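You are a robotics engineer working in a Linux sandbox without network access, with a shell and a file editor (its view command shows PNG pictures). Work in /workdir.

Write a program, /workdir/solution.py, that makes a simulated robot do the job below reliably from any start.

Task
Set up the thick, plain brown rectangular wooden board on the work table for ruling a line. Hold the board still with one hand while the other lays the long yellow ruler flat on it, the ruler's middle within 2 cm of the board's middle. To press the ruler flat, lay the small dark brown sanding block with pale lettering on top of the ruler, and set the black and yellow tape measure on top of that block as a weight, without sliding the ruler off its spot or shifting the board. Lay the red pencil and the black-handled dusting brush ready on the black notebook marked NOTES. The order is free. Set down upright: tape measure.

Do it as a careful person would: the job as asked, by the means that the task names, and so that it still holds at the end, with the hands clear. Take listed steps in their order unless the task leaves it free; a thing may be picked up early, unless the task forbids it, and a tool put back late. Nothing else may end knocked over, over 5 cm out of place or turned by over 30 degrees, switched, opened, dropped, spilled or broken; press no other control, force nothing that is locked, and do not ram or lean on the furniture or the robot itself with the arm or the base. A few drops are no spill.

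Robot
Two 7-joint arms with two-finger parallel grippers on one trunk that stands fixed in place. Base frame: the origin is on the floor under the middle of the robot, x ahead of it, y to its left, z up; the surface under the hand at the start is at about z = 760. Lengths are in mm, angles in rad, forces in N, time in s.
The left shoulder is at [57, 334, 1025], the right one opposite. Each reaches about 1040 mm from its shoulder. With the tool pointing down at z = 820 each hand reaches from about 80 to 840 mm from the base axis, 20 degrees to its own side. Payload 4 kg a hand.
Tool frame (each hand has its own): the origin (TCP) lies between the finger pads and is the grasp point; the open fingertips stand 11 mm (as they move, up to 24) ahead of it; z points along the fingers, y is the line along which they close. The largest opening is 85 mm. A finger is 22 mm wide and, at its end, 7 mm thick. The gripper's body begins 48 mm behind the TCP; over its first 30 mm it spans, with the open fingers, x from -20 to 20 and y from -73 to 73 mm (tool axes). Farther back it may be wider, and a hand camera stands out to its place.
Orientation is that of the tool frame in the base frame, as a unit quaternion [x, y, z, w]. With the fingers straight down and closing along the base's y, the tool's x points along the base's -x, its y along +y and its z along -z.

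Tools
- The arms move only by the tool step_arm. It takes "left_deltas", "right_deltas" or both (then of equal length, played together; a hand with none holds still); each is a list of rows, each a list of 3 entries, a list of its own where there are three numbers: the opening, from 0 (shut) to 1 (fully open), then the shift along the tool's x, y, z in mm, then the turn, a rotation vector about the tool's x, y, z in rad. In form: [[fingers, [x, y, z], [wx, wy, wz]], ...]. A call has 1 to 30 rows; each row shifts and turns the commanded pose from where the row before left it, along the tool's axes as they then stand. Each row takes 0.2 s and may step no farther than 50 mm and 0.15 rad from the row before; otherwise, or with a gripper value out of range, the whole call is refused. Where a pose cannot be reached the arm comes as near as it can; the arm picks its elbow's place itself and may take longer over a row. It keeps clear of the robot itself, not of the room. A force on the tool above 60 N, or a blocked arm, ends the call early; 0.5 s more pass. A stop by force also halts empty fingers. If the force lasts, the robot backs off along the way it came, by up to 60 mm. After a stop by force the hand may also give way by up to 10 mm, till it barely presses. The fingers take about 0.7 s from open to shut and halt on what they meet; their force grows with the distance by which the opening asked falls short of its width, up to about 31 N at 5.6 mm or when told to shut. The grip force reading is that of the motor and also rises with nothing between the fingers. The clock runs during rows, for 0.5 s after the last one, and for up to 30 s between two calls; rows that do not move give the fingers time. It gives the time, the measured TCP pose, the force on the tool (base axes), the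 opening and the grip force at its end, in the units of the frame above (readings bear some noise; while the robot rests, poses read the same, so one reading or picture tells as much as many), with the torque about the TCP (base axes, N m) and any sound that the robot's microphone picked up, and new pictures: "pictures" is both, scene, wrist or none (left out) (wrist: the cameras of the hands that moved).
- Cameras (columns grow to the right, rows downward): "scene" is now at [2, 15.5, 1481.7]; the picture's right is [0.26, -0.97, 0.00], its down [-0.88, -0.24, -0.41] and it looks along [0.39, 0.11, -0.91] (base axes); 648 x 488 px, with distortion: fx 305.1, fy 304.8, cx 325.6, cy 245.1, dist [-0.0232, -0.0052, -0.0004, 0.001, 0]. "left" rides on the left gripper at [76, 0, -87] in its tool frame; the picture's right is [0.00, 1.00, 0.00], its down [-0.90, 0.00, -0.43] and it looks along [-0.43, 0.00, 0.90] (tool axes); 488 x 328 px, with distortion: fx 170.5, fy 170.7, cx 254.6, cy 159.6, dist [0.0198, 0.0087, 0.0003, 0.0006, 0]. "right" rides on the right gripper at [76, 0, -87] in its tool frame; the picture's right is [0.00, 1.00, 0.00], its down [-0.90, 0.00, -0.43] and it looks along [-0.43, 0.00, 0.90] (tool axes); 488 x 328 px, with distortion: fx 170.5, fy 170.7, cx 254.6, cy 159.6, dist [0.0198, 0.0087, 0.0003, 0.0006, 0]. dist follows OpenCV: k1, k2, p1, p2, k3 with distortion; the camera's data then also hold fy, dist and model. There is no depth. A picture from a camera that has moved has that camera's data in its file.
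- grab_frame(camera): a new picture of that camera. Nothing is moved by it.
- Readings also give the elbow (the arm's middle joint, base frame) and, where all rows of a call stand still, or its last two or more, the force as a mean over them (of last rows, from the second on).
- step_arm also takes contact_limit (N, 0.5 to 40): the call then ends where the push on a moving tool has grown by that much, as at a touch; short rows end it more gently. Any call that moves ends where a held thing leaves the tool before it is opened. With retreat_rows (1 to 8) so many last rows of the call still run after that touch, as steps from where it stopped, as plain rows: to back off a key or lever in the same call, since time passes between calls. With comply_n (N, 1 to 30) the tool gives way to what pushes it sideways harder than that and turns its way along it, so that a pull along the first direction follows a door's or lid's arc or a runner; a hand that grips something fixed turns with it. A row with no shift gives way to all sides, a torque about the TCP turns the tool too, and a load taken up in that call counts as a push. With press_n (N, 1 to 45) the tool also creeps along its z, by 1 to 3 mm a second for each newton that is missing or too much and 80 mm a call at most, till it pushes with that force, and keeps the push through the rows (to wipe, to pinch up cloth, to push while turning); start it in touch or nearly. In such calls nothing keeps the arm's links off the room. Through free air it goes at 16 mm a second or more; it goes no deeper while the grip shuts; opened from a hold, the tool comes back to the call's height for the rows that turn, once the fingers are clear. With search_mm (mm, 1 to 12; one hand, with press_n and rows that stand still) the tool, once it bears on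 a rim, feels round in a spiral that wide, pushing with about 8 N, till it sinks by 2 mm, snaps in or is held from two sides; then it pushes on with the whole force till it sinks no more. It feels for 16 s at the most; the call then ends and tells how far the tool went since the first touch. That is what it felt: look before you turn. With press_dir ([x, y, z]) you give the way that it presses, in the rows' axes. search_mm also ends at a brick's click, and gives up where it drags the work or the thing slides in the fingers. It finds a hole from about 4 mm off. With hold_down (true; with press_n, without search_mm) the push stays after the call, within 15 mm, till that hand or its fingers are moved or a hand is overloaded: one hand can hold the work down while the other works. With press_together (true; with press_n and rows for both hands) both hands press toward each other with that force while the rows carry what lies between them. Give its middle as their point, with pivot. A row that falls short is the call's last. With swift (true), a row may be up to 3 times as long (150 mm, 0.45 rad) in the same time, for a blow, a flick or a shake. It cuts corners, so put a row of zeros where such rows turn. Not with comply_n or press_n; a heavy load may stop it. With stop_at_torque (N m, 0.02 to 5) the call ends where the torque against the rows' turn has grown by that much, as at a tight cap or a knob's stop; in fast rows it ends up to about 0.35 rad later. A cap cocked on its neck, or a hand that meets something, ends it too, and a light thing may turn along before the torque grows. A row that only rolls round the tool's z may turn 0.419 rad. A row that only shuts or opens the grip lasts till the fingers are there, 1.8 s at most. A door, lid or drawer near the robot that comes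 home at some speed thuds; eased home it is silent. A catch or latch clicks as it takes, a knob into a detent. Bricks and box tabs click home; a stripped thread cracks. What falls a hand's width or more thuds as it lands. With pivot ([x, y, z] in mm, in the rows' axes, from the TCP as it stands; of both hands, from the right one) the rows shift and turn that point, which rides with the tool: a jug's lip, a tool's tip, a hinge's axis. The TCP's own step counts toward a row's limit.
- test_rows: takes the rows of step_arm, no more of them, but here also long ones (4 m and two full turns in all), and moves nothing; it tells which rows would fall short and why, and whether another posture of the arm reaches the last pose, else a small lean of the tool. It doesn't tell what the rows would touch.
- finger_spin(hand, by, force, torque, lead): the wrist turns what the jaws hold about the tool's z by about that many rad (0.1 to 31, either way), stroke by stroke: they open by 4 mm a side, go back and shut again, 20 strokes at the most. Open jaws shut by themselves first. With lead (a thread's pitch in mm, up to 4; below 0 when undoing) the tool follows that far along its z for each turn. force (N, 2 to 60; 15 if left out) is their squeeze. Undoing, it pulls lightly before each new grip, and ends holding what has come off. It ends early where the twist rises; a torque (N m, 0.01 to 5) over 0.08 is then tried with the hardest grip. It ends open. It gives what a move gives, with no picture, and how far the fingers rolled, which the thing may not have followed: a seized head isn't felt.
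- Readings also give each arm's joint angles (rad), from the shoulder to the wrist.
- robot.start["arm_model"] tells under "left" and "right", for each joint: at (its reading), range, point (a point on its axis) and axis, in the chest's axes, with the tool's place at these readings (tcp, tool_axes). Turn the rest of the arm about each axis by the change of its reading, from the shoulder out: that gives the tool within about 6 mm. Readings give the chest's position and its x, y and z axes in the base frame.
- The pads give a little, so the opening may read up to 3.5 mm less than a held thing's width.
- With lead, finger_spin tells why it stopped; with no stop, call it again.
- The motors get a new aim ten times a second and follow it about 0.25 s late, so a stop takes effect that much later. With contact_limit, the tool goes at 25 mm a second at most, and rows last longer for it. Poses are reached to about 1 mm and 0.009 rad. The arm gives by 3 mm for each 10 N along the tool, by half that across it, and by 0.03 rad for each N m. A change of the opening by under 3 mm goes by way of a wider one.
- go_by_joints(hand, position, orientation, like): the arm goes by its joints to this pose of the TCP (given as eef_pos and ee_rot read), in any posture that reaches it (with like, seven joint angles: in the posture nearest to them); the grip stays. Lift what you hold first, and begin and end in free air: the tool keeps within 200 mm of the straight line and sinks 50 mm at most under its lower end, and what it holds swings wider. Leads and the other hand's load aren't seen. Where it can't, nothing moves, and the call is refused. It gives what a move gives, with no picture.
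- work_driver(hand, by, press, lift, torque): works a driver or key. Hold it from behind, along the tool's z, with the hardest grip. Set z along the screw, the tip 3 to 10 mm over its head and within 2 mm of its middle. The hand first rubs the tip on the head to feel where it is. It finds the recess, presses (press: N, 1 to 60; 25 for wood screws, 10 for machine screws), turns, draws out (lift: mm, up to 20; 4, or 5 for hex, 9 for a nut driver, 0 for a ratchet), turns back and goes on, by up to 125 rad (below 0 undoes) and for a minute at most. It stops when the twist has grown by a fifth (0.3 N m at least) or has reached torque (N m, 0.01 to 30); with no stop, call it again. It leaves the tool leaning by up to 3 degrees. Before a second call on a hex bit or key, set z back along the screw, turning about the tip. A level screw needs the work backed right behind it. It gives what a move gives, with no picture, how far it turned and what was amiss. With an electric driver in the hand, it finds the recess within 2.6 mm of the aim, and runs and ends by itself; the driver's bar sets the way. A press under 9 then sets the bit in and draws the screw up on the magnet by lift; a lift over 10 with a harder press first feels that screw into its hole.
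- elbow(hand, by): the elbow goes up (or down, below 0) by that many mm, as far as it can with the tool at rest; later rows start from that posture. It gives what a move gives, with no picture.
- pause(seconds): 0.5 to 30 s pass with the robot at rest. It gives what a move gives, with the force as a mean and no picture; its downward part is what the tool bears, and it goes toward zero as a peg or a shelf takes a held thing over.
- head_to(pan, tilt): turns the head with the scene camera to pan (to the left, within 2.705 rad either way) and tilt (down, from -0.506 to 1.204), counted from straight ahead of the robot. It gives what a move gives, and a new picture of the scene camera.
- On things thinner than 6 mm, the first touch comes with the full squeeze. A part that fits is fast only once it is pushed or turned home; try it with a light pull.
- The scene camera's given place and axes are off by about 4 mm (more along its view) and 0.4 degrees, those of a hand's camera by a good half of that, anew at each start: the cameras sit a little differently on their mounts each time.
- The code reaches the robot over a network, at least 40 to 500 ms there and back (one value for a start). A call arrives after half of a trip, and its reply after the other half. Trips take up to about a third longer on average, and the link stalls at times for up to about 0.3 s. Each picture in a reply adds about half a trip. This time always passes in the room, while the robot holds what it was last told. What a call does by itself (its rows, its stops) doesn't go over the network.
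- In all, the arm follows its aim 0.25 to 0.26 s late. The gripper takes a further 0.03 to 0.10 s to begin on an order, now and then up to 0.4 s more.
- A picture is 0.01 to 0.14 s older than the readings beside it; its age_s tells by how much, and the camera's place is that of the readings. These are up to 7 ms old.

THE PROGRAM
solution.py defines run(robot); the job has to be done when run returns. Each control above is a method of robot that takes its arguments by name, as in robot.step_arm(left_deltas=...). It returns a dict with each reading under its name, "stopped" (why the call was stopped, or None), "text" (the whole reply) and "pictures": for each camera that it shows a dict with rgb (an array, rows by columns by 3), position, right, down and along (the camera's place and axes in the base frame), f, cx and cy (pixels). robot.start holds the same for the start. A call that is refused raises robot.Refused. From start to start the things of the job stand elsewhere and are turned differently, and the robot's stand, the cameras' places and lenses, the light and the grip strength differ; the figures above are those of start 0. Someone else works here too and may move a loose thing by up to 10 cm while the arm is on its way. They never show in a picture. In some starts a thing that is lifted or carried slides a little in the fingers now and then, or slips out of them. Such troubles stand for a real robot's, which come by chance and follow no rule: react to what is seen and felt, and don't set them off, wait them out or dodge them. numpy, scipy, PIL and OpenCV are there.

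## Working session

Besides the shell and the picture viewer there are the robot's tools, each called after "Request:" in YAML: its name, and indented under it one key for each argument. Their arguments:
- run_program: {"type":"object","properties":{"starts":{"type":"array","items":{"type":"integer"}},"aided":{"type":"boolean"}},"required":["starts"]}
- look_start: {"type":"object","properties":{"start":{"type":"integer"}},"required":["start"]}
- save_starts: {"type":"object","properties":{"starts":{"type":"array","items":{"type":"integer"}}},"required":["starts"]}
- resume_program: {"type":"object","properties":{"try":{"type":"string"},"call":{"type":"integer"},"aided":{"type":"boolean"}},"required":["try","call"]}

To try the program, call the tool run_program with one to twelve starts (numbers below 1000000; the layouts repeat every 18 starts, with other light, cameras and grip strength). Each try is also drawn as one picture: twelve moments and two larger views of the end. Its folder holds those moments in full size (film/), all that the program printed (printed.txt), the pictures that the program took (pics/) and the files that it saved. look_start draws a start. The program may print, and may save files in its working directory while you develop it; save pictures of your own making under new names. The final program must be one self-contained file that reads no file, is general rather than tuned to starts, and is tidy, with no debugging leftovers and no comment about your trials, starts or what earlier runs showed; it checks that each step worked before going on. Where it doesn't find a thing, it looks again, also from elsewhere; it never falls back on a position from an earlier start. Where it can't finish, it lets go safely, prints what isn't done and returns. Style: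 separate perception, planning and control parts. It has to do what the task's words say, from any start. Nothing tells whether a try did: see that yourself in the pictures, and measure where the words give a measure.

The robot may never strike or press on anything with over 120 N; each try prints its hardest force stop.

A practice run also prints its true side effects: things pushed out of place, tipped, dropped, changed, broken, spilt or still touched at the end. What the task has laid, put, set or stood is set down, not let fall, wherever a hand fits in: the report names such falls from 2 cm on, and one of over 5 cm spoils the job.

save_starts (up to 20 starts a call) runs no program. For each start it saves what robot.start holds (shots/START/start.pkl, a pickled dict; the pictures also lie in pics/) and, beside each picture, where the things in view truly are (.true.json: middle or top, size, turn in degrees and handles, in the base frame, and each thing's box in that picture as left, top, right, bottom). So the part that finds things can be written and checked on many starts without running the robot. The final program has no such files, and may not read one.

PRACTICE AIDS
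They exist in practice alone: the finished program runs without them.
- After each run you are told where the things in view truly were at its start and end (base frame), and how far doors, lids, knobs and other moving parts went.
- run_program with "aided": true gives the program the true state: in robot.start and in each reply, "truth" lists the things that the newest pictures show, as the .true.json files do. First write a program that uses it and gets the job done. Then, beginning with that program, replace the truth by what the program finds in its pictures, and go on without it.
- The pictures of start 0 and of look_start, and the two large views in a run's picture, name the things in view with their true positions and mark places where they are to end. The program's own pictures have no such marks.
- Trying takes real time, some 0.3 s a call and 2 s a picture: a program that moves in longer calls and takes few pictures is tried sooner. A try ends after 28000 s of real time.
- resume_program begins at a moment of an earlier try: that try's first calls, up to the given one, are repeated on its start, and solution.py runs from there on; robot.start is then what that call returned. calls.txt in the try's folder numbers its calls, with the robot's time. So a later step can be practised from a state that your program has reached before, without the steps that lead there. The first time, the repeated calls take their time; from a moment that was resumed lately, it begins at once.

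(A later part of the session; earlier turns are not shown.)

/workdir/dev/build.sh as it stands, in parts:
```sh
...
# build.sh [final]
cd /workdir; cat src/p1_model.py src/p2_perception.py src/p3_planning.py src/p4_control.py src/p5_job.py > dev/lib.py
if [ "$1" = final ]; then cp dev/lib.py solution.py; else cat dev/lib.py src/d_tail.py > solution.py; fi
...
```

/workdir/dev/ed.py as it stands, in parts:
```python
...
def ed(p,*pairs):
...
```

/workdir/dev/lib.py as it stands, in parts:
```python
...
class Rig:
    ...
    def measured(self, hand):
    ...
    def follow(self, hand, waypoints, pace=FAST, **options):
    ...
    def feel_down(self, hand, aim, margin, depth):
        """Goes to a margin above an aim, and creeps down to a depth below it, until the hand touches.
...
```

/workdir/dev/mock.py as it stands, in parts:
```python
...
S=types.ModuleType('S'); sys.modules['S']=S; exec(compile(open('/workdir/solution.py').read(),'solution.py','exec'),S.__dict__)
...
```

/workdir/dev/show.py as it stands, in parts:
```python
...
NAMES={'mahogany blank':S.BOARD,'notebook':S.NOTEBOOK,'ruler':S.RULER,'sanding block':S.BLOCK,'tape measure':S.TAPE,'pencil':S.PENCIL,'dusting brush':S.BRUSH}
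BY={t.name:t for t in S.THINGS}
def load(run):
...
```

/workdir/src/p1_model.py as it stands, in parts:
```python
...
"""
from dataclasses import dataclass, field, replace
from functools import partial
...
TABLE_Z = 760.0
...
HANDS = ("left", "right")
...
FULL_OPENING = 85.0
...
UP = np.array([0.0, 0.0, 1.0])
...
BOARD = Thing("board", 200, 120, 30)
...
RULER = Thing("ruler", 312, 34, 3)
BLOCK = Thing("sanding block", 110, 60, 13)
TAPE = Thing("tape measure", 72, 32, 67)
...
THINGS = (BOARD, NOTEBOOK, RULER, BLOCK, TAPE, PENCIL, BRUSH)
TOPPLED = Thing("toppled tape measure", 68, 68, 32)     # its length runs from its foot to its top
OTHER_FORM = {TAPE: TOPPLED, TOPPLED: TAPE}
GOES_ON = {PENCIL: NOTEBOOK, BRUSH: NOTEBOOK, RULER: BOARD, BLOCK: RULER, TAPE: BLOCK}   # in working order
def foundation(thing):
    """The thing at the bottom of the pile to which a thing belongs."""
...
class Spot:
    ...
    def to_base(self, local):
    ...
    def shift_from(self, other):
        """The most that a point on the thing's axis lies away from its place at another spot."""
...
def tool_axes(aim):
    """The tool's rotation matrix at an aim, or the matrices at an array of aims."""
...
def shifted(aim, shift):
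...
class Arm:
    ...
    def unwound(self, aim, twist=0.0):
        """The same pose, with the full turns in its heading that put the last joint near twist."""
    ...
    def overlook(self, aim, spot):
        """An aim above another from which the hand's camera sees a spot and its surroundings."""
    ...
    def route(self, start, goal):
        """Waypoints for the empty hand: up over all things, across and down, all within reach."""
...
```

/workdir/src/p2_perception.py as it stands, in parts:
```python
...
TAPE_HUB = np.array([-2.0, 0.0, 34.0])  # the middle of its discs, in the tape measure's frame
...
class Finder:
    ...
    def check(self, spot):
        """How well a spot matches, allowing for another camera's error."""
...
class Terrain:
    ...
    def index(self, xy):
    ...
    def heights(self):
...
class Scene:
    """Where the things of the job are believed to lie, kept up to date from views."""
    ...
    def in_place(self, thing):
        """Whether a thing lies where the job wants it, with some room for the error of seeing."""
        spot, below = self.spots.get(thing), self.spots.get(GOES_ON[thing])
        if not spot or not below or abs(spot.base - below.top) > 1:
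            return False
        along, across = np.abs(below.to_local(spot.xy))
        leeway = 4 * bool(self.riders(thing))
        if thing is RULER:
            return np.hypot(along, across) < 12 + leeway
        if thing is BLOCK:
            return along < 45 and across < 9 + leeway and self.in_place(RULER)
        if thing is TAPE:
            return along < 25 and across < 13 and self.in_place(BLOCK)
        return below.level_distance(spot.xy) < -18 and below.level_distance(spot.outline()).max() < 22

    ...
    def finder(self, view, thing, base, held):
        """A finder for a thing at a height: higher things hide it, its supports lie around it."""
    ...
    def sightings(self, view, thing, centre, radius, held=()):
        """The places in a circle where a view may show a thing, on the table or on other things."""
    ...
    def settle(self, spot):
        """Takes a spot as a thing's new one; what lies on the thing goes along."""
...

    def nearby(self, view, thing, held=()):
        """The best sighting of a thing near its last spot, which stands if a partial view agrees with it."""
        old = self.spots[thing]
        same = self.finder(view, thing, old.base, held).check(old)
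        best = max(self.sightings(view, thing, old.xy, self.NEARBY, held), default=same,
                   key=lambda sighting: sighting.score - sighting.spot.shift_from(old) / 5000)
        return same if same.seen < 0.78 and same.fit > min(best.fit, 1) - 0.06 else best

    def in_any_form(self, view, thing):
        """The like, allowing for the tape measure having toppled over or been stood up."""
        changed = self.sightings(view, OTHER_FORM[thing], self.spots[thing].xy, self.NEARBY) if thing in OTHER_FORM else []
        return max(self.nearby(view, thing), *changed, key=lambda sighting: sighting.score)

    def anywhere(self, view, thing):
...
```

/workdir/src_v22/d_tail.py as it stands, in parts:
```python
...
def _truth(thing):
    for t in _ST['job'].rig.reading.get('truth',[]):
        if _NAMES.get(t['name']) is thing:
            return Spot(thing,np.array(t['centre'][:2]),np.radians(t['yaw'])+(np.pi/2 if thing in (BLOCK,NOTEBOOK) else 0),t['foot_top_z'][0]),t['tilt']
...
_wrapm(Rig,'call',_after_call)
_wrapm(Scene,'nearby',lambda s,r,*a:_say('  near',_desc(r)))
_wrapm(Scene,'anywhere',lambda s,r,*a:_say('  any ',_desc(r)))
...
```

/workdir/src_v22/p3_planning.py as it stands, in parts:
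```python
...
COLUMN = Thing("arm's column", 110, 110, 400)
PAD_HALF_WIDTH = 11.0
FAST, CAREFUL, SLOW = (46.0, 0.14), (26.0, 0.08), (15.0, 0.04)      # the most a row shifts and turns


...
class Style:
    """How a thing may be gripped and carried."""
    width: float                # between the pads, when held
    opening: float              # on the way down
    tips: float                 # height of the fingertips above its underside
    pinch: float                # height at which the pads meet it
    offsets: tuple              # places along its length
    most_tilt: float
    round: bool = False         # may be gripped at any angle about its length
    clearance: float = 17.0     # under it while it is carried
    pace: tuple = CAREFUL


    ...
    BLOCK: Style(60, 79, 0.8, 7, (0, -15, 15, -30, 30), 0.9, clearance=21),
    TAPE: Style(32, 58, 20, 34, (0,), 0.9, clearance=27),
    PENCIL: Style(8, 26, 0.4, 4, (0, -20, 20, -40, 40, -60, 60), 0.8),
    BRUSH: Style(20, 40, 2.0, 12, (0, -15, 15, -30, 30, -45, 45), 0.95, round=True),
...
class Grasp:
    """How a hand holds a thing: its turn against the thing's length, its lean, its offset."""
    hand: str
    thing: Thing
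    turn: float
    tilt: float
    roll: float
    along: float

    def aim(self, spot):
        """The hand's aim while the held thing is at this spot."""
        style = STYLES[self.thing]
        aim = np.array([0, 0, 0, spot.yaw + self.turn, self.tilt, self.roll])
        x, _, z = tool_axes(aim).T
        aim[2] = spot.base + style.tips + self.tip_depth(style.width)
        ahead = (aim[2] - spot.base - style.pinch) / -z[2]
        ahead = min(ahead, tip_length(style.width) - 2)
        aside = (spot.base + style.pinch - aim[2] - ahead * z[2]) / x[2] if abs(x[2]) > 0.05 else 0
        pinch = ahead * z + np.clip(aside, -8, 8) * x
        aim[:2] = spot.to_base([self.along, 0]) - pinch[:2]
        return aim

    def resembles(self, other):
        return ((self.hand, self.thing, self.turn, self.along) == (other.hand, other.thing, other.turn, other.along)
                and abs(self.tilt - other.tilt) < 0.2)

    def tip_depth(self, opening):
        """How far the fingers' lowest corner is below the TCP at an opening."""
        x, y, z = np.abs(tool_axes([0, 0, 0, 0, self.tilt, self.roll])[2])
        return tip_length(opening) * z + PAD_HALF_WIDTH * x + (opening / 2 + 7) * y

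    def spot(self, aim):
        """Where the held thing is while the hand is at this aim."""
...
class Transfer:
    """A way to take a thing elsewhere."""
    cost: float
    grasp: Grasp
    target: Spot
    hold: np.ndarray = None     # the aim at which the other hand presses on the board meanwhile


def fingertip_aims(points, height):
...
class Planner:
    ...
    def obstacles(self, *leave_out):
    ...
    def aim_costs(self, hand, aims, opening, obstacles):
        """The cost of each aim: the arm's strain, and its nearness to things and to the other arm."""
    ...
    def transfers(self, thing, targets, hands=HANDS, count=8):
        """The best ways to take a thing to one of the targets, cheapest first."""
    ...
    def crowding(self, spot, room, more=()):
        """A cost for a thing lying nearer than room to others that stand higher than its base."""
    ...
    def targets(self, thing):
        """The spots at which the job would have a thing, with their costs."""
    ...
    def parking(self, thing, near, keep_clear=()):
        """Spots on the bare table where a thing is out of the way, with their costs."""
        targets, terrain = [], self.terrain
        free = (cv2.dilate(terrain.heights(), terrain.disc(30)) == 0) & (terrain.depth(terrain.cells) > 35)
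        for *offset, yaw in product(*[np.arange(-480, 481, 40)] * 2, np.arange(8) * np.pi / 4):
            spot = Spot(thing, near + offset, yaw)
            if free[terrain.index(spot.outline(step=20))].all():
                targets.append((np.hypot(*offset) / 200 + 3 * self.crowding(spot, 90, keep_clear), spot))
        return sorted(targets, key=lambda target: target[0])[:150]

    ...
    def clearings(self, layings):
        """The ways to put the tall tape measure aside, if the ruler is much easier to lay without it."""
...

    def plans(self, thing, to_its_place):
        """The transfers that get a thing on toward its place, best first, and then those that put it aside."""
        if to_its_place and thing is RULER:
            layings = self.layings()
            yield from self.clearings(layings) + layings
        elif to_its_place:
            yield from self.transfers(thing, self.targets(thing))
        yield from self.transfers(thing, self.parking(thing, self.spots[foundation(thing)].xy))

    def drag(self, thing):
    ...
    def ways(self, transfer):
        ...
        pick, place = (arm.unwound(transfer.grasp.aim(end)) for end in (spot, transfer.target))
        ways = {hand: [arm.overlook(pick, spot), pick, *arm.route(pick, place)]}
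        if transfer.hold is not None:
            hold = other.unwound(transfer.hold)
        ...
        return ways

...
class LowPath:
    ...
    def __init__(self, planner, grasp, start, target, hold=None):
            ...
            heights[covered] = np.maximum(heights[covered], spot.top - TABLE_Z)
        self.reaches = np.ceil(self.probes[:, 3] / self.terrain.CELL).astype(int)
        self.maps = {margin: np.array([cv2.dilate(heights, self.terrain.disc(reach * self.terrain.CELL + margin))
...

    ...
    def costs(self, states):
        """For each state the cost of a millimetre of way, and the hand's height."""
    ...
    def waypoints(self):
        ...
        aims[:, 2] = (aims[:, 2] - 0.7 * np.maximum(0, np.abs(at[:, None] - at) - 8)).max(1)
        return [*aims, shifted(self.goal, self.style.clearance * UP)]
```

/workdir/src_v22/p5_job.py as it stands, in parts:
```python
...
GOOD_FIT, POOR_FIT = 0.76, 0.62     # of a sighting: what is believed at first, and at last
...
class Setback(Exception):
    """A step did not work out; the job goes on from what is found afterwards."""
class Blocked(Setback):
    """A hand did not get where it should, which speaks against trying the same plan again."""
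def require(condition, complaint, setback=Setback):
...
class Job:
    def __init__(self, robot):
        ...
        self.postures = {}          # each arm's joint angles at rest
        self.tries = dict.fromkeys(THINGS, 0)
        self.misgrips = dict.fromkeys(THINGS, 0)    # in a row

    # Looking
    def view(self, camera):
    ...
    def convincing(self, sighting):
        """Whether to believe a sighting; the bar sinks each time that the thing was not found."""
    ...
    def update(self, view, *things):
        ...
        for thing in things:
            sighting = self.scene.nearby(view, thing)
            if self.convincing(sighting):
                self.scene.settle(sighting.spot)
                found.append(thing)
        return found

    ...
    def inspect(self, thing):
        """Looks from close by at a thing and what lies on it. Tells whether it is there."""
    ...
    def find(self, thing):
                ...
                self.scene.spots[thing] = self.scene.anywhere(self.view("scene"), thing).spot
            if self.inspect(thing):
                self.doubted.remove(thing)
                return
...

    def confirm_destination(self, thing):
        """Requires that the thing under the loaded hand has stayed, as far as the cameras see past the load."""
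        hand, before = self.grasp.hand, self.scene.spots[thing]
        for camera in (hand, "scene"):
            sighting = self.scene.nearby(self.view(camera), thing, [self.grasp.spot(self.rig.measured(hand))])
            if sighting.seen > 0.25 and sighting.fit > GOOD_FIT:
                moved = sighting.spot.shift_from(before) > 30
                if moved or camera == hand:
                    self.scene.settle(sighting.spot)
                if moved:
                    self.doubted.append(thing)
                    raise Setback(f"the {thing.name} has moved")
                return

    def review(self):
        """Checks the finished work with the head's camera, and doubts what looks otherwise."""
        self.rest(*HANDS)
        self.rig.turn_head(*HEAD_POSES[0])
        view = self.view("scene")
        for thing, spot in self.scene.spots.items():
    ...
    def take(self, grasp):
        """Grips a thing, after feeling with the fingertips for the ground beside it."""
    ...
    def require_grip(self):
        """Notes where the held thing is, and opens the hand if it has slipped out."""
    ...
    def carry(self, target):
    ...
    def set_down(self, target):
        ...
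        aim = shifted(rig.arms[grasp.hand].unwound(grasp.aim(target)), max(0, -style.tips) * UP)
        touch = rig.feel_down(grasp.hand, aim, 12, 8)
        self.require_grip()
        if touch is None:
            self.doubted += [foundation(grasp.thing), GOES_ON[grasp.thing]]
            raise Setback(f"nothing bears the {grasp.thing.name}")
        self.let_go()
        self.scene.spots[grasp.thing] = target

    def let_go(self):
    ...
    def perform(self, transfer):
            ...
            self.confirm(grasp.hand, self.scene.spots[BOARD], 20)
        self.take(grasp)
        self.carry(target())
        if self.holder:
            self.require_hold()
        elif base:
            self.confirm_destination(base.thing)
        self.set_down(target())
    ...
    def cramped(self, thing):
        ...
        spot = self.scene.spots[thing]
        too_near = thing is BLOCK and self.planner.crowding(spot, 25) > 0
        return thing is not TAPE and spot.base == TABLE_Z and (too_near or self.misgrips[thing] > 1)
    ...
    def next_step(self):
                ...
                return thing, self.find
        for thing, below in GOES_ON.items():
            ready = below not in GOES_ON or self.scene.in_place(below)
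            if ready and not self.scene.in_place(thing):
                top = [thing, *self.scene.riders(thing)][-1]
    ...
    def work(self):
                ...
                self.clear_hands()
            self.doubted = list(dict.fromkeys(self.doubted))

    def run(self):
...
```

```bash
cd /workdir && python3 - <<'E'
import sys; sys.path[:0]=['dev']
from ed import ed
ed('p1_model.py','from dataclasses import','from collections import Counter\nfrom dataclasses import')
ed('p2_perception.py',
'self.spots.get(thing), self.spots.get(GOES_ON[thing])','self.spots.get(thing), self.spots.get(GOES_ON.get(thing))',
'''    def nearby(self, view, thing, held=()):''','''    def unmoved(self, view, thing, held=()):
        """The sighting of a thing at its last spot."""
        return self.finder(view, thing, self.spots[thing].base, held).check(self.spots[thing])

    def nearby(self, view, thing, held=()):''',
'''        old = self.spots[thing]
        same = self.finder(view, thing, old.base, held).check(old)
''','''        old, same = self.spots[thing], self.unmoved(view, thing, held)
''',
'''        changed = self.sightings(view, OTHER_FORM[thing], self.spots[thing].xy, self.NEARBY) if thing in OTHER_FORM else []
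        return max(self.nearby(view, thing), *changed, key=lambda sighting: sighting.score)
''','''        found = [self.nearby(view, thing)]
        if thing in OTHER_FORM:
            found += self.sightings(view, OTHER_FORM[thing], self.spots[thing].xy, self.NEARBY)
        return max(found, key=lambda sighting: sighting.score)
''')
ed('p3_planning.py',
'''    clearance: float = 17.0     # under it while it is carried
''','''    clearance: float = 17.0     # under it while it is carried
    sag: float = 0.0            # more of that over other things, as it can slide down and still be held
''',
'''    TAPE: Style(32, 58, 20, 34, (0,), 0.9, clearance=27),
''','''    TAPE: Style(32, 58, 14, 34, (0,), 0.9, clearance=13, sag=14),
    TOPPLED: Style(67, FULL_OPENING, 3.0, 20, (0,), 0.6),
''',
'''PAD_HALF_WIDTH = 11.0
''','''PAD_HALF_WIDTH = 11.0
RIGHTING_TILT = -0.95           # of a grasp from which the hand can swing through a right angle
''',
'''    along: float

''','''    along: float
    slid: float = 0.0           # how far the thing may hang lower than it was gripped

''',
'''        aim[:2] = spot.to_base([self.along, 0]) - pinch[:2]
        return aim
''','''        aim[:2] = spot.to_base([self.along, 0]) - pinch[:2]
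        return shifted(aim, self.slid * UP)

    def righting(self, spot):
        """The aims that swing the toppled tape measure upright about its hub; at the last it is on its foot."""
        start, hub = self.aim(spot), np.array([*spot.xy, spot.base + TOPPLED.height / 2])
        aims = np.tile(start, (10, 1))
        aims[:, 4] += np.minimum(np.arange(10) / 8, 1) * np.pi / 2
        aims[:, :3] = hub - tool_axes(aims) @ ((hub - start[:3]) @ tool_axes(start))
        aims[:, 2] += TAPE_HUB[2] - TOPPLED.height / 2
        aims[:-1, 2] += 14
        return aims
''',
'''    hold: np.ndarray = None     # the aim at which the other hand presses on the board meanwhile
''','''    hold: np.ndarray = None     # the aim at which the other hand presses on the board meanwhile
    rights: bool = False        # stands the toppled tape measure up instead, where it is
''',
'''        """Spots on the bare table where a thing is out of the way, with their costs."""''',
'''        """Spots on the bare table where a thing is out of the way and that are easy to get to, with their costs."""''',
'''                targets.append((np.hypot(*offset) / 200 + 3 * self.crowding(spot, 90, keep_clear), spot))
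''','''                barred = 1 - free[terrain.index(np.linspace(near, spot.xy, 12))].mean()
                targets.append((np.hypot(*offset) / 200 + 5 * barred + 3 * self.crowding(spot, 90, keep_clear), spot))
''',
'''    def plans(self, thing, to_its_place):
        """The transfers that get a thing on toward its place, best first, and then those that put it aside."""
        if to_its_place and thing is RULER:
            layings = self.layings()
            yield from self.clearings(layings) + layings
        elif to_its_place:
            yield from self.transfers(thing, self.targets(thing))
        yield from self.transfers(thing, self.parking(thing, self.spots[foundation(thing)].xy))
''','''    def rightings(self, spot):
        """The ways to stand the toppled tape measure up at a spot on the table, cheapest first."""
        ways = []
        for hand in HANDS:
            grasp = Grasp(hand, TOPPLED, 0, RIGHTING_TILT, 0, 0)
            aims = [grasp.aim(spot), *grasp.righting(spot)]
            cost = self.aim_costs(hand, aims, FULL_OPENING, self.obstacles(TOPPLED)).max()
            cost += 2 * sum(grasp.resembles(other.grasp) and other.target.shift_from(spot) < 30 for other in self.failed)
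            if cost < 3 and spot.base == TABLE_Z:
                ways.append(Transfer(cost, grasp, spot, rights=True))
        return sorted(ways, key=lambda transfer: transfer.cost)

    def plans(self, thing, to_its_place):
        """The transfers that get a thing on toward its place, best first, and then those that put it aside."""
        if thing is TOPPLED:
            yield from self.rightings(self.spots[thing])
        elif to_its_place and thing is RULER:
            layings = self.layings()
            yield from self.clearings(layings) + layings
        elif to_its_place:
            yield from self.transfers(thing, self.targets(thing))
        aside = self.parking(thing, self.spots[foundation(thing)].xy)
        if thing is TOPPLED:
            aside = [(cost + way.cost, spot) for cost, spot in aside for way in self.rightings(spot)[:1]]
        yield from self.transfers(thing, aside)
''',
'''        ways = {hand: [arm.overlook(pick, spot), pick, *arm.route(pick, place)]}
''','''        onward = arm.unwound(transfer.grasp.righting(spot)) if transfer.rights else arm.route(pick, place)
        ways = {hand: [arm.overlook(pick, spot), pick, *onward]}
''',
'''        self.reaches = np.ceil(''','''        heights[heights > 0] += self.style.sag
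        self.last = shifted(self.goal, (self.style.clearance + self.style.sag * (target.base > TABLE_Z)) * UP)
        self.reaches = np.ceil(''',
'''        return [*aims, shifted(self.goal, self.style.clearance * UP)]''','''        return [*aims, self.last]''')
ed('p5_job.py',
'''        self.tries = dict.fromkeys(THINGS, 0)
        self.misgrips = dict.fromkeys(THINGS, 0)    # in a row
''','''        self.tries = Counter()      # for each thing
        self.misgrips = Counter()   # for each thing, in a row
''',
'''            sighting = self.scene.nearby(view, thing)
            if self.convincing(sighting):
                self.scene.settle(sighting.spot)
                found.append(thing)
''','''            sighting = self.scene.in_any_form(view, thing)
            if self.convincing(sighting):
                self.scene.settle(sighting.spot)
                found.append(sighting.spot.thing)
''',
'''            if self.inspect(thing):
''','''            if self.inspect(thing) or thing not in self.scene.spots:    # it may be there in its other form
''',
'''    def confirm_destination(self, thing):
        """Requires that the thing under the loaded hand has stayed, as far as the cameras see past the load."""
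        hand, before = self.grasp.hand, self.scene.spots[thing]
        for camera in (hand, "scene"):
            sighting = self.scene.nearby(self.view(camera), thing, [self.grasp.spot(self.rig.measured(hand))])
            if sighting.seen > 0.25 and sighting.fit > GOOD_FIT:
                moved = sighting.spot.shift_from(before) > 30
                if moved or camera == hand:
                    self.scene.settle(sighting.spot)
                if moved:
                    self.doubted.append(thing)
                    raise Setback(f"the {thing.name} has moved")
                return
''','''    def confirm_destination(self, thing):
        """Requires that the pile under the loaded hand has stayed, as far as the cameras see past the load."""
        hand, before = self.grasp.hand, self.scene.spots[thing]
        close, held = self.view(hand), [self.grasp.spot(self.rig.measured(hand))]
        for camera in (hand, "scene"):
            sighting = self.scene.nearby(close if camera == hand else self.view(camera), thing, held)
            if sighting.seen > 0.25 and sighting.fit > GOOD_FIT:
                moved = sighting.spot.shift_from(before) > 30
                if moved or camera == hand:
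                    self.scene.settle(sighting.spot)
                if moved:
                    self.doubted.append(thing)
                    raise Setback(f"the {thing.name} has moved")
                break
        if self.grasp.thing is TAPE and self.scene.unmoved(close, BLOCK, held).fit < POOR_FIT:
            self.grasp = replace(self.grasp, slid=45)       # as it would have to hang to push the block off
            self.doubted += [BOARD, BLOCK]
            raise Setback(f"the {BLOCK.name} has moved")
''',
'''        touch = rig.feel_down(grasp.hand, aim, 12, 8)
        self.require_grip()
        if touch is None:
            self.doubted += [foundation(grasp.thing), GOES_ON[grasp.thing]]
            raise Setback(f"nothing bears the {grasp.thing.name}")
        self.let_go()
        self.scene.spots[grasp.thing] = target
''','''        touch = rig.feel_down(grasp.hand, aim, 12, 8 + grasp.slid)
        self.require_grip()
        if touch is None:
            self.doubted += [foundation(grasp.thing), GOES_ON.get(grasp.thing, grasp.thing)]
            raise Setback(f"nothing bears the {grasp.thing.name}")
        self.let_go()
        self.scene.spots[grasp.thing] = target

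    def stand_up(self):
        """Swings the toppled tape measure in the hand onto its foot, and lets go."""
        rig, hand = self.rig, self.grasp.hand
        *swing, standing = rig.arms[hand].unwound(self.grasp.righting(self.scene.spots[TOPPLED]))
        require(rig.follow(hand, swing, CAREFUL), f"the {hand} hand did not get through", Blocked)
        rig.feel_down(hand, standing, 12, 10)
        self.let_go()
''',
'''        self.take(grasp)
        self.carry(target())
''','''        self.take(grasp)
        if transfer.rights:
            self.stand_up()
            return
        self.carry(target())
''',
'''        too_near = thing is BLOCK and self''','''        too_near = thing in (BLOCK, TOPPLED) and self''',
'''        for thing, below in GOES_ON.items():
            ready = below not in GOES_ON or self.scene.in_place(below)
''','''        for thing in (TOPPLED, *GOES_ON):
            below = GOES_ON.get(thing)
            ready = thing in self.scene.spots and (below not in GOES_ON or self.scene.in_place(below))
''',
'''            self.doubted = list(dict.fromkeys(self.doubted))
''','''            self.doubted = [thing for thing in dict.fromkeys(self.doubted) if thing in self.scene.spots]
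''')
E
sed -i "s/_wrapm(Scene,'nearby',lambda s,r,\*a:_say('  near',_desc(r)))/_wrapm(Scene,'nearby',lambda s,r,*a:_say('  near',_desc(r)))\n_wrapm(Scene,'in_any_form',lambda s,r,v,t:r.spot.thing is t or _say('  FORM',_desc(r)))/" src/d_tail.py
sed -i "s/if _NAMES.get(t\['name'\]) is thing:/if _NAMES.get(t['name']) in (thing,OTHER_FORM.get(thing,0)):/" src/d_tail.py
sed -i "s/BY={t.name:t for t in S.THINGS}/BY={t.name:t for t in S.LOOKS}/" dev/show.py
dev/build.sh; python3 dev/mock.py 0 0 3 12; awk 'length>120{print FILENAME": "FNR}' src/p*.py; grep -n "" runs/026_start202/calls.txt | sed -n 60,75p | cut -c1-150
```

```text
Setback: the sanding block has moved.
Setback: the sanding block has moved.
Setback: the sanding block has moved.
Setback: the sanding block has moved.
Setback: the sanding block has moved.
Setback: the sanding block has moved.
Setback: the sanding block has moved.
Setback: the sanding block has moved.
Setback: the sanding block has moved.
Setback: the sanding block has moved.
Setback: the sanding block has moved.
Setback: the sanding block has moved.
Setback: the sanding block has moved.
Setback: the sanding block has moved.
Setback: the sanding block has moved.
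Setback: the sanding block has moved.
Setback: the sanding block has moved.
Setback: the sanding block has moved.
Setback: the sanding block has moved.
Setback: the sanding block has moved.
Setback: the sanding block has moved.
Setback: the sanding block has moved.
Setback: the sanding block has moved.
Setback: the sanding block has moved.
Setback: the sanding block has moved.
Not done: the tape measure is not seen to lie on the sanding block.
0 FAILED clock 981 cpu 59 least gap 57
{'ruler': ([309.0, 138.0], -85, 790.0, True), 'board': ([309.0, 138.0], -85, 760.0, False), 'sanding block': ([309.0, 138.0], 95, 793.0, True), 'tape measure': ([509.0, 58.0], -90, 760, False), 'pencil': ([375.0, -133.0], 151, 773.0, True), 'notebook': ([362.0, -157.0], 151, 760.0, False), 'dusting brush': ([349.0, -181.0], -29, 773.0, True)}
back: the sanding block has moved.
[ 697.3 #329] touch right -45.0 [ 0.  0. -0. -0.  0.]
[ 704.9 #335] PLAN tape measure 0.2 right [0. 0. 0. 0.] to [309. 138.] 275 806.0 hold None
[ 716.2 #340] PRINT Setback: the sanding block has moved.
[ 731.1 #345] touch right -45.0 [ 0.  0.  0. -0.  0.]
[ 738.7 #351] PLAN tape measure 0.2 right [0. 0. 0. 0.] to [309. 138.] 275 806.0 hold None
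[ 750.0 #356] PRINT Setback: the sanding block has moved.
[ 764.9 #361] touch right -45.0 [ 0.  0.  0. -0.  0.]
[ 772.5 #367] PLAN tape measure 0.2 right [0. 0. 0. 0.] to [309. 138.] 275 806.0 hold None
[ 783.8 #372] PRINT Setback: the sanding block has moved.
[ 798.7 #377] touch right -45.0 [ 0.  0. -0. -0.  0.]
[ 806.3 #383] PLAN tape measure 0.2 right [0. 0. 0. 0.] to [309. 138.] 275 806.0 hold None
[ 817.6 #388] PRINT Setback: the sanding block has moved.
[ 832.5 #393] touch right -45.0 [ 0.  0.  0. -0.  0.]
[ 840.1 #399] PLAN tape measure 0.2 right [0. 0. 0. 0.] to [309. 138.] 275 806.0 hold None
[ 851.4 #404] PRINT Setback: the sanding block has moved.
[ 866.3 #409] touch right -45.0 [ 0.  0. -0. -0.  0.]
[ 873.9 #415] PLAN tape measure 0.2 right [0. 0. 0. 0.] to [309. 138.] 275 806.0 hold None
[ 885.2 #420] PRINT Setback: the sanding block has moved.
[ 900.1 #425] touch right -45.0 [ 0.  0. -0. -0.  0.]
[ 907.7 #431] PLAN tape measure 0.2 right [0. 0. 0. 0.] to [309. 138.] 275 806.0 hold None
[ 919.0 #436] PRINT Setback: the sanding block has moved.
[ 933.9 #441] touch right -45.0 [ 0.  0.  0. -0.  0.]
[ 941.5 #447] PLAN tape measure 0.2 right [0. 0. 0. 0.] to [309. 138.] 275 806.0 hold None
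[ 952.8 #452] PRINT Setback: the sanding block has moved.
[ 967.7 #457] touch right -45.0 [ 0.  0.  0. -0.  0.]
[ 981.0 #466] PRINT Not done: the tape measure is not seen to lie on the sanding block.
Setback: the sanding block has moved.
Setback: the sanding block has moved.
Setback: the sanding block has moved.
Setback: the sanding block has moved.
Setback: the sanding block has moved.
Setback: the sanding block has moved.
Setback: the sanding block has moved.
Setback: the sanding block has moved.
Setback: the sanding block has moved.
Setback: the sanding block has moved.
Setback: the sanding block has moved.
Setback: the sanding block has moved.
Setback: the sanding block has moved.
Setback: the sanding block has moved.
Setback: the sanding block has moved.
Setback: the sanding block has moved.
Setback: the sanding block has moved.
Setback: the sanding block has moved.
Setback: the sanding block has moved.
Setback: the sanding block has moved.
Setback: the sanding block has moved.
Setback: the sanding block has moved.
Setback: the sanding block has moved.
Setback: the sanding block has moved.
Setback: the sanding block has moved.
Not done: the tape measure is not seen to lie on the sanding block.
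3 FAILED clock 983 cpu 78 least gap 46
{'ruler': ([283.0, 84.0], -179, 790.0, True), 'board': ([283.0, 84.0], 1, 760.0, False), 'sanding block': ([283.0, 84.0], 1, 793.0, True), 'tape measure': ([323.0, 244.0], 180, 760, False), 'pencil': ([336.0, -231.0], -167, 773.0, True), 'notebook': ([330.0, -205.0], 13, 760.0, False), 'dusting brush': ([324.0, -179.0], -347, 773.0, True)}
5 #803] PRINT Setback: the sanding block has moved.
[ 710.0 #808] touch left -45.0 [ 0.  0.  0. -0.  0.]
[ 717.4 #814] PLAN tape measure 0.1 left [0. 0. 0. 0.] to [283.  84.] 541 806.0 hold None
[ 728.1 #819] PRINT Setback: the sanding block has moved.
[ 742.6 #824] touch left -45.0 [ 0.  0.  0. -0.  0.]
[ 750.0 #830] PLAN tape measure 0.1 left [0. 0. 0. 0.] to [283.  84.] 541 806.0 hold None
[ 760.7 #835] PRINT Setback: the sanding block has moved.
[ 775.2 #840] touch left -45.0 [ 0.  0.  0. -0.  0.]
[ 782.6 #846] PLAN tape measure 0.1 left [0. 0. 0. 0.] to [283.  84.] 541 806.0 hold None
[ 793.3 #851] PRINT Setback: the sanding block has moved.
[ 807.8 #856] touch left -45.0 [ 0.  0.  0. -0.  0.]
[ 815.2 #862] PLAN tape measure 0.1 left [0. 0. 0. 0.] to [283.  84.] 541 806.0 hold None
[ 825.9 #867] PRINT Setback: the sanding block has moved.
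[ 840.4 #872] touch left -45.0 [ 0.  0.  0. -0.  0.]
[ 847.8 #878] PLAN tape measure 0.1 left [0. 0. 0. 0.] to [283.  84.] 541 806.0 hold None
[ 858.5 #883] PRINT Setback: the sanding block has moved.
[ 873.0 #888] touch left -45.0 [ 0.  0.  0. -0.  0.]
[ 880.4 #894] PLAN tape measure 0.1 left [0. 0. 0. 0.] to [283.  84.] 541 806.0 hold None
[ 891.1 #899] PRINT Setback: the sanding block has moved.
[ 905.6 #904] touch left -45.0 [ 0.  0.  0. -0.  0.]
[ 913.0 #910] PLAN tape measure 0.1 left [0. 0. 0. 0.] to [283.  84.] 541 806.0 hold None
[ 923.7 #915] PRINT Setback: the sanding block has moved.
[ 938.2 #920] touch left -45.0 [ 0.  0.  0. -0.  0.]
[ 945.6 #926] PLAN tape measure 0.1 left [0. 0. 0. 0.] to [283.  84.] 541 806.0 hold None
[ 956.3 #931] PRINT Setback: the sanding block has moved.
[ 970.8 #936] touch left -45.0 [ 0.  0.  0. -0.  0.]
[ 982.7 #945] PRINT Not done: the tape measure is not seen to lie on the sanding block.
Setback: the sanding block has moved.
Setback: the sanding block has moved.
Setback: the sanding block has moved.
Setback: the sanding block has moved.
Setback: the sanding block has moved.
Setback: the sanding block has moved.
Setback: the sanding block has moved.
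Setback: the sanding block has moved.
Setback: the sanding block has moved.
Setback: the sanding block has moved.
Setback: the sanding block has moved.
Setback: the sanding block has moved.
Setback: the sanding block has moved.
Setback: the sanding block has moved.
Setback: the sanding block has moved.
Setback: the sanding block has moved.
Setback: the sanding block has moved.
Setback: the sanding block has moved.
Setback: the sanding block has moved.
Setback: the sanding block has moved.
Setback: the sanding block has moved.
Setback: the sanding block has moved.
Setback: the sanding block has moved.
Setback: the sanding block has moved.
Setback: the sanding block has moved.
Not done: the tape measure is not seen to lie on the sanding block.
12 FAILED clock 1028 cpu 65 least gap 38
{'ruler': ([416.0, 136.0], -102, 790.0, True), 'board': ([416.0, 136.0], 78, 760.0, False), 'sanding block': ([416.0, 136.0], 78, 793.0, True), 'tape measure': ([576.0, 16.0], -135, 760, False), 'pencil': ([476.0, -169.0], -21, 773.0, True), 'notebook': ([466.0, -194.0], -21, 760.0, False), 'dusting brush': ([456.0, -219.0], -21, 773.0, True)}
s moved.
[ 738.5 #1286] touch right -45.0 [ 0.  0.  0. -0.  0.]
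[ 746.1 #1292] PLAN tape measure 0.1 right [0. 0. 0. 0.] to [416. 136.] 618 806.0 hold None
[ 757.8 #1297] PRINT Setback: the sanding block has moved.
[ 773.1 #1302] touch right -45.0 [ 0.  0.  0. -0.  0.]
[ 780.7 #1308] PLAN tape measure 0.1 right [0. 0. 0. 0.] to [416. 136.] 618 806.0 hold None
[ 792.4 #1313] PRINT Setback: the sanding block has moved.
[ 807.7 #1318] touch right -45.0 [ 0.  0.  0. -0.  0.]
[ 815.3 #1324] PLAN tape measure 0.1 right [0. 0. 0. 0.] to [416. 136.] 618 806.0 hold None
[ 827.0 #1329] PRINT Setback: the sanding block has moved.
[ 842.3 #1334] touch right -45.0 [ 0.  0. -0. -0.  0.]
[ 849.9 #1340] PLAN tape measure 0.1 right [0. 0. 0. 0.] to [416. 136.] 618 806.0 hold None
[ 861.6 #1345] PRINT Setback: the sanding block has moved.
[ 876.9 #1350] touch right -45.0 [ 0.  0.  0. -0.  0.]
[ 884.5 #1356] PLAN tape measure 0.1 right [0. 0. 0. 0.] to [416. 136.] 618 806.0 hold None
[ 896.2 #1361] PRINT Setback: the sanding block has moved.
[ 911.5 #1366] touch right -45.0 [ 0.  0.  0. -0.  0.]
[ 919.1 #1372] PLAN tape measure 0.1 right [0. 0. 0. 0.] to [416. 136.] 618 806.0 hold None
[ 930.8 #1377] PRINT Setback: the sanding block has moved.
[ 946.1 #1382] touch right -45.0 [ 0.  0.  0. -0.  0.]
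[ 953.7 #1388] PLAN tape measure 0.1 right [0. 0. 0. 0.] to [416. 136.] 618 806.0 hold None
[ 965.4 #1393] PRINT Setback: the sanding block has moved.
[ 980.7 #1398] touch right -45.0 [ 0.  0.  0.  0. -0.]
[ 988.3 #1404] PLAN tape measure 0.1 right [0. 0. 0. 0.] to [416. 136.] 618 806.0 hold None
[1000.0 #1409] PRINT Setback: the sanding block has moved.
[1015.3 #1414] touch right -45.0 [ 0.  0.  0. -0. -0.]
[1028.2 #1423] PRINT Not done: the tape measure is not seen to lie on the sanding block.
src/p3_planning.py: 280
60:60 120.6 s step_arm
61:61 122.1 s step_arm
62:62 123.6 s step_arm
63:63 123.8 s grab_frame
64:64 129.6 s test_rows
65:65 133.6 s step_arm
66:66 133.8 s grab_frame
67:67 136.5 s step_arm
68:68 136.7 s grab_frame
69:69 141.4 s step_arm
70:70 143.2 s step_arm
71:71 147.1 s step_arm
72:72 148.6 s step_arm
73:73 150.2 s step_arm
74:74 150.4 s test_rows
75:75 151.3 s step_arm
```

```bash
cd /workdir && grep -n "Scene\.\|^def \|print" dev/mock.py | cut -c1-220; sed -n 280p src/p3_planning.py
```

```text
25:        if s.base-m.sp[t].base>10: print('   [fell',t.name,round(s.base-m.sp[t].base),']')
31:                if t in S.STYLES and s.level_distance(tip[:2])<0: m.sp[t]=replace(s,xy=s.xy+d[:2]); print('   [dragged',t.name,']')
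36:            if gap<0<m.mingap: import traceback; print('GAP',h,m.aim(h).round(1),m.aim(o).round(1),[f.name for f in traceback.extract_stack() if f.name!='new'])
52:            if s.base==760 and m.job.scene.terrain and m.job.scene.terrain.depth(n.outline()).min()>10 and t is not S.BLOCK and t is not S.BRUSH and all(o.level_distance(np.vstack([q.outline(step=8) for q in (s,n)])).
65:    S.Scene.nearby=lambda s,v,t,held=():S.Sighting(m.sp[t],0.9,1) if np.linalg.norm(m.sp[t].xy-s.spots[t].xy)<150 else S.Sighting(s.spots[t],0.3,1)
66:    S.Scene.anywhere=lambda s,v,t:S.Sighting(m.sp[t],0.9,1)
70:    print(n,'OK' if all(sc.in_place(t) for t in S.GOES_ON) else 'FAILED',f"clock {m.r['clock']:.0f} cpu {time.process_time()-t0:.0f} least gap {m.mingap:.0f}",flush=True)
71:    if not all(sc.in_place(t) for t in S.GOES_ON): print({t.name:(s.xy.round().tolist(),round(np.degrees(s.yaw)),s.base,t in S.GOES_ON and bool(sc.in_place(t))) for t,s in m.sp.items()}); print('\n'.join(l for l in S.
            cost += 2 * sum(grasp.resembles(other.grasp) and other.target.shift_from(spot) < 30 for other in self.failed)
```

```bash
cd /workdir && python3 - <<'E'
import sys; sys.path[:0]=['dev']
from ed import ed
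ed('p3_planning.py','''            cost += 2 * sum(grasp.resembles(other.grasp) and other.target.shift_from(spot) < 30 for other in self.failed)
''','''            cost += 2 * sum(other.grasp == grasp and other.target.shift_from(spot) < 30 for other in self.failed)
''')
ed('p5_job.py','''            raise Setback(f"the {BLOCK.name} has moved")''','''            raise Blocked(f"the {BLOCK.name} has moved")''')
s=open('dev/mock.py').read()
s=s.replace("    S.Scene.anywhere=","    S.Scene.in_any_form=S.Scene.unmoved=S.Scene.nearby\n    S.Scene.anywhere=")
open('dev/mock.py','w').write(s)
E
dev/build.sh; python3 dev/mock.py 0 0 3 12 2>&1 | tail -8 | cut -c1-200
```

```text
Done.
0 OK clock 151 cpu 5 least gap 57
Done.
3 OK clock 184 cpu 10 least gap 46
Done.
12 OK clock 174 cpu 10 least gap 38
```

Request:
resume_program:
  try: "026_start202"
  call: 73
  aided: true

```text
start 202: the program ran to its end; ended at 923 s after 396 calls; force stops 0; side effects: tape measure tipped; picture: runs/027_start202/film.png
truly, at the start (base frame, mm): ruler middle [289.0, 564.0, 761.0], turned -90.0 degrees; mahogany blank middle [269.0, 179.0, 775.0], turned 7.0 degrees; sanding block middle [785.0, -280.0, 766.0], turned -86.0 degrees; tape measure middle [395.0, 425.0, 793.0], turned -5.0 degrees; pencil middle [381.0, -37.0, 764.0], turned 94.0 degrees; notebook middle [258.0, -150.0, 766.0], turned 13.0 degrees; dusting brush middle [647.0, 157.0, 771.0], turned -15.0 degrees; oil spray button middle [661.0, -150.0, 877.0], slid to -0.0 (shut 0.0, open 5.0); long hex key middle [635.0, 333.0, 766.0], turned -67.0 degrees; wrench case lid middle [620.0, 357.0, 765.0], turned to 180.0 degrees (shut 0.0, open 180.0); long hex bit middle [675.0, 330.0, 783.0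], turned -90.0 degrees; guitar pick middle [619.0, 364.0, 764.0], turned -85.0 degrees; long hex bit middle [683.0, 330.0, 783.0], turned -90.0 degrees; long hex bit middle [691.0, 330.0, 783.0], turned -90.0 degrees; microfibre cloth middle [591.0, -94.0, 778.0], its own corners [[521.0, -35.0, 793.0], [537.0, -167.0, 763.0], [679.0, -108.0, 777.0], [642.0, -43.0, 786.0]], 43% lying open; fretboard oil bottle middle [661.0, -150.0, 813.0], turned 175.0 degrees
truly, at the end (base frame, mm): ruler middle [270.0, 178.0, 791.0], turned -173.0 degrees; mahogany blank middle [269.0, 179.0, 775.0], turned 7.0 degrees; sanding block middle [264.0, 176.0, 799.0], turned -83.0 degrees; tape measure middle [600.0, 219.0, 777.0], turned 1.0 degrees; pencil middle [255.0, -109.0, 777.0], turned 103.0 degrees; notebook middle [279.0, -96.0, 766.0], turned 13.0 degrees; dusting brush middle [307.0, -97.0, 784.0], turned -77.0 degrees; winder chuck middle [604.0, 546.0, 785.0], turned to -0.0 degrees (shut 0.0, open 360.0)
truly, parts that move: oil spray button slides from 0 (shut) to 5 (open) mm: -0 at the start, -0 to -0 on the way, -0 at the end; wrench case lid turns from 0 (shut) to 180 (open) degrees: 180 at the start, 180 to 180 on the way, 180 at the end; sanitiser lid turns from 0 (shut) to 100 (open) degrees: -0 at the start, -0 to -0 on the way, -0 at the end; winder chuck turns from 0 (shut) to 360 (open) degrees: -0 at the start, -0 to -0 on the way, -0 at the end; sanitiser start button slides from 0 (shut) to 1 (open) mm: -0 at the start, -0 to -0 on the way, -0 at the end; file case lid turns from 0 (shut) to 180 (open) degrees: 180 at the start, 180 to 180 on the way, 180 at the end; winder trigger slides from 0 (shut) to 4 (open) mm: -0 at the start, -0 to -0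 on the way, -0 at the end; sixth tuning peg turns from 0 (shut) to 360 (open) degrees: 0 at the start, 0 to 0 on the way, 0 at the end
Setback: the tape measure is not where it was.
Setback: the toppled tape measure is not where it was.
Setback: the toppled tape measure is not where it was.
Setback: the fingers did not close on the toppled tape measure.
Setback: the fingers did not close on the toppled tape measure.
Setback: the fingers did not close on the toppled tape measure.
Setback: the fingers did not close on the toppled tape measure.
Setback: the toppled tape measure has moved.
Setback: the toppled tape measure has moved.
Setback: the toppled tape measure is out of reach.
Setback: the fingers did not close on the toppled tape measure.
Setback: the toppled tape measure is out of reach.
Setback: the toppled tape measure has moved.
Setback: the fingers did not close on the toppled tape measure.
Setback: the toppled tape measure has moved.
Setback: the fingers did not close on the toppled tape measure.
Setback: it found no way there; nothing moved.
Setback: the fingers did not close on the toppled tape measure.
Setback: there is no way to move the toppled tape measure.
Setback: there is no way to move the toppled tape measure.
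Setback: there is no way to move the toppled tape measure.
Setback: the ruler slipped out of the fingers.
Setback: the sanding block slipped out of the fingers.
Not done: the tape measure is not seen to lie on the sanding block.
```

```bash
cd /workdir && cut -c1-175 runs/027_start202/log.txt | sed -n 9,90p
```

```text
[ 154.5 #3] PLAN tape measure 7.6 left [0. 0. 0. 0.] to [412. 712.] 270 760.0 hold None
[ 173.0 #5] pic 1 left
[ 173.0 #5]   near tape m [426. 233.] 187 z760 sc 0.84 seen 1.00 fit 0.84 ERR [11.8 17.8] 5 dz 0 tilt 90
[ 173.0 #5]   FORM topple [414. 213.] 273 z760 sc 1.00 seen 1.00 fit 1.00 ERR [-1.2 -2.1] -89 dz 0 tilt 90
[ 173.0 #5] PRINT Setback: the tape measure is not where it was.
[ 183.3 #8] pic 2 right
[ 183.3 #8]   near topple [416. 217.] 275 z760 sc 0.96 seen 1.00 fit 0.96 ERR [1.  2.2] -87 dz 0 tilt 90
[ 196.5 #12] touch right 0.7 [-0.32  0.69 -0.   -0.    0.  ]
[ 203.2 #14] FIND toppled tape measure
[ 205.6 #16] pic 3 right
[ 205.6 #16]   near topple [443. 229.] 286 z760 sc 0.77 seen 1.00 fit 0.77 ERR [1.2 6. ] -75 dz 0 tilt 90
[ 211.9 #17] CANNOT left [441.56 234.55 796.43   4.99   0.62   0.  ]
[ 211.9 #17] PLAN toppled tape measure 3.0 right [0. 0. 0. 0.] to [443.  29.] 270 760.0 hold None
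[ 218.6 #19] pic 4 right
[ 218.6 #19]   near topple [443. 229.] 288 z760 sc 0.76 seen 1.00 fit 0.76 ERR [0.8 5.9] -73 dz 0 tilt 90
[ 218.6 #19] PRINT Setback: the toppled tape measure is not where it was.
[ 218.6 #19] FIND toppled tape measure
[ 221.0 #21] pic 5 right
[ 221.0 #21]   near topple [441. 230.] 278 z760 sc 0.76 seen 1.00 fit 0.76 ERR [-0.4  7. ] -83 dz 0 tilt 90
[ 221.0 #21] PLAN toppled tape measure 2.6 right [0. 0. 0. 0.] to [441.  30.] 270 760.0 hold None
[ 224.9 #23] pic 6 right
[ 224.9 #23]   near topple [443. 229.] 287 z760 sc 0.76 seen 1.00 fit 0.76 ERR [0.7 5.9] -74 dz 0 tilt 90
[ 224.9 #23] PRINT Setback: the toppled tape measure is not where it was.
[ 224.9 #23] FIND toppled tape measure
[ 227.3 #25] pic 7 right
[ 227.3 #25]   near topple [443. 229.] 286 z760 sc 0.76 seen 1.00 fit 0.76 ERR [0.6 5.8] -75 dz 0 tilt 90
[ 235.1 #28] pic 8 scene
[ 235.1 #28]   any  topple [446. 225.] 273 z760 sc 0.81 seen 1.00 fit 0.81 ERR [3.7 2.2] -88 dz 0 tilt 90
[ 240.1 #30] pic 9 left
[ 240.1 #30]   near topple [446. 222.] 268 z760 sc 0.93 seen 1.00 fit 0.93 ERR [ 3.8 -0.6] 87 dz 0 tilt 90
[ 245.6 #31] PLAN toppled tape measure 3.4 right [0. 0. 0. 0.] to [486.  22.] 270 760.0 hold None
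[ 251.0 #33] pic 10 right
[ 251.0 #33]   near topple [443. 229.] 279 z760 sc 0.80 seen 1.00 fit 0.80 ERR [0.7 5.5] -82 dz 0 tilt 90
[ 253.9 #35] pic 11 right
[ 253.9 #35]   near topple [446. 224.] 269 z760 sc 0.90 seen 0.99 fit 0.90 ERR [3.6 0.8] 88 dz 0 tilt 90
[ 260.6 #37] touch right 1.6 [-0.51  0.59 -0.01 -0.   -0.  ]
[ 263.4 #39] fingers right 0 -> 72.7 25.7
[ 264.5 #40] fingers right 85.0 -> 85.0 0.0
[ 264.5 #40] PRINT Setback: the fingers did not close on the toppled tape measure.
[ 266.0 #41] FIND toppled tape measure
[ 267.7 #43] pic 12 right
[ 267.7 #43]   near topple [447. 228.] 273 z760 sc 0.77 seen 1.00 fit 0.77 ERR [0.6 6.7] -87 dz 0 tilt 90
[ 275.8 #44] PLAN toppled tape measure 2.2 left [3.14 0.   0.   0.  ] to [487.  28.] 270 760.0 hold None
[ 281.5 #46] pic 13 left
[ 281.5 #46]   near topple [443. 220.] 271 z760 sc 0.99 seen 1.00 fit 0.99 ERR [-2.7 -0.6] -89 dz 0 tilt 90
[ 284.2 #48] pic 14 left
[ 284.2 #48]   near topple [443. 223.] 271 z760 sc 1.00 seen 1.00 fit 1.00 ERR [-3.1  2.5] -89 dz 0 tilt 90
[ 290.8 #50] touch left 1.4 [ 0.42 -0.05  0.    0.    0.  ]
[ 293.4 #52] fingers left 0 -> 71.7 26.2
[ 294.5 #53] fingers left 85.0 -> 85.3 0.0
[ 294.5 #53] PRINT Setback: the fingers did not close on the toppled tape measure.
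[ 296.8 #54] FIND toppled tape measure
[ 298.5 #56] pic 15 left
[ 298.5 #56]   near topple [440. 220.] 273 z760 sc 0.99 seen 1.00 fit 0.99 ERR [-2.2  0.5] -88 dz 0 tilt 90
[ 302.5 #58] pic 16 left
[ 302.5 #58]   near topple [441. 219.] 272 z760 sc 1.00 seen 1.00 fit 1.00 ERR [-1.4 -1.5] -89 dz 0 tilt 90
[ 315.2 #62] touch left 1.0 [ 0.53 -0.13 -0.   -0.   -0.  ]
[ 322.2 #64] FIND toppled tape measure
[ 324.5 #66] pic 17 left
[ 324.5 #66]   near topple [482. 220.] 275 z760 sc 0.98 seen 1.00 fit 0.98 ERR [-0.   0.4] -86 dz -1 tilt 90
[ 324.5 #66] CANNOT left [481.48 226.08 796.43   4.79   0.62   0.  ]
[ 324.5 #66] PLAN toppled tape measure 3.1 left [0. 0. 0. 0.] to [442.  60.] 225 760.0 hold None
[ 330.7 #68] pic 18 left
[ 330.7 #68]   near topple [488. 220.] 273 z760 sc 0.85 seen 1.00 fit 0.85 ERR [ 5.6 -0.4] -88 dz -1 tilt 90
[ 333.8 #70] pic 19 left
[ 333.8 #70]   near topple [486. 217.] 267 z760 sc 0.96 seen 1.00 fit 0.96 ERR [ 4.1 -2.8] 86 dz -1 tilt 90
[ 340.6 #72] touch left 1.0 [0.29 0.97 0.   0.   0.01]
[ 343.1 #74] fingers left 0 -> 71.8 25.9
[ 344.2 #75] fingers left 85.0 -> 85.1 0.0
[ 344.2 #75] PRINT Setback: the fingers did not close on the toppled tape measure.
[ 345.7 #76] FIND toppled tape measure
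[ 347.5 #78] pic 20 left
[ 347.5 #78]   near topple [492. 218.] 270 z760 sc 0.90 seen 1.00 fit 0.90 ERR [ 4.8 -1.2] 89 dz -1 tilt 90
[ 347.5 #78] PLAN toppled tape measure 1.0 left [ 0.   -0.95  0.    0.  ] to [492. 218.] 270 760.0 hold None
[ 351.6 #79] SHORT as far as the arm can: row 9 (row 9: joint 6 at its end (1 is at the shoulder); short by 8.0 mm and 0.035 rad) right_eef_pos: [277.6, -667.9, 1049.2] right_
[ 351.6 #80] pic 21 left
[ 351.6 #80]   near topple [488. 220.] 271 z760 sc 0.92 seen 1.00 fit 0.92 ERR [0.9 1.2] 90 dz -1 tilt 90
[ 354.8 #82] pic 22 left
[ 354.8 #82]   near topple [488. 217.] 271 z760 sc 0.98 seen 0.96 fit 1.01 ERR [ 0.8 -2.1] -90 dz -1 tilt 90
[ 361.4 #84] touch left 1.4 [-0.72  0.49  0.   -0.   -0.  ]
[ 363.9 #86] fingers left 0 -> 72.0 25.8
[ 365.0 #87] fingers left 85.0 -> 85.0 0.1
```

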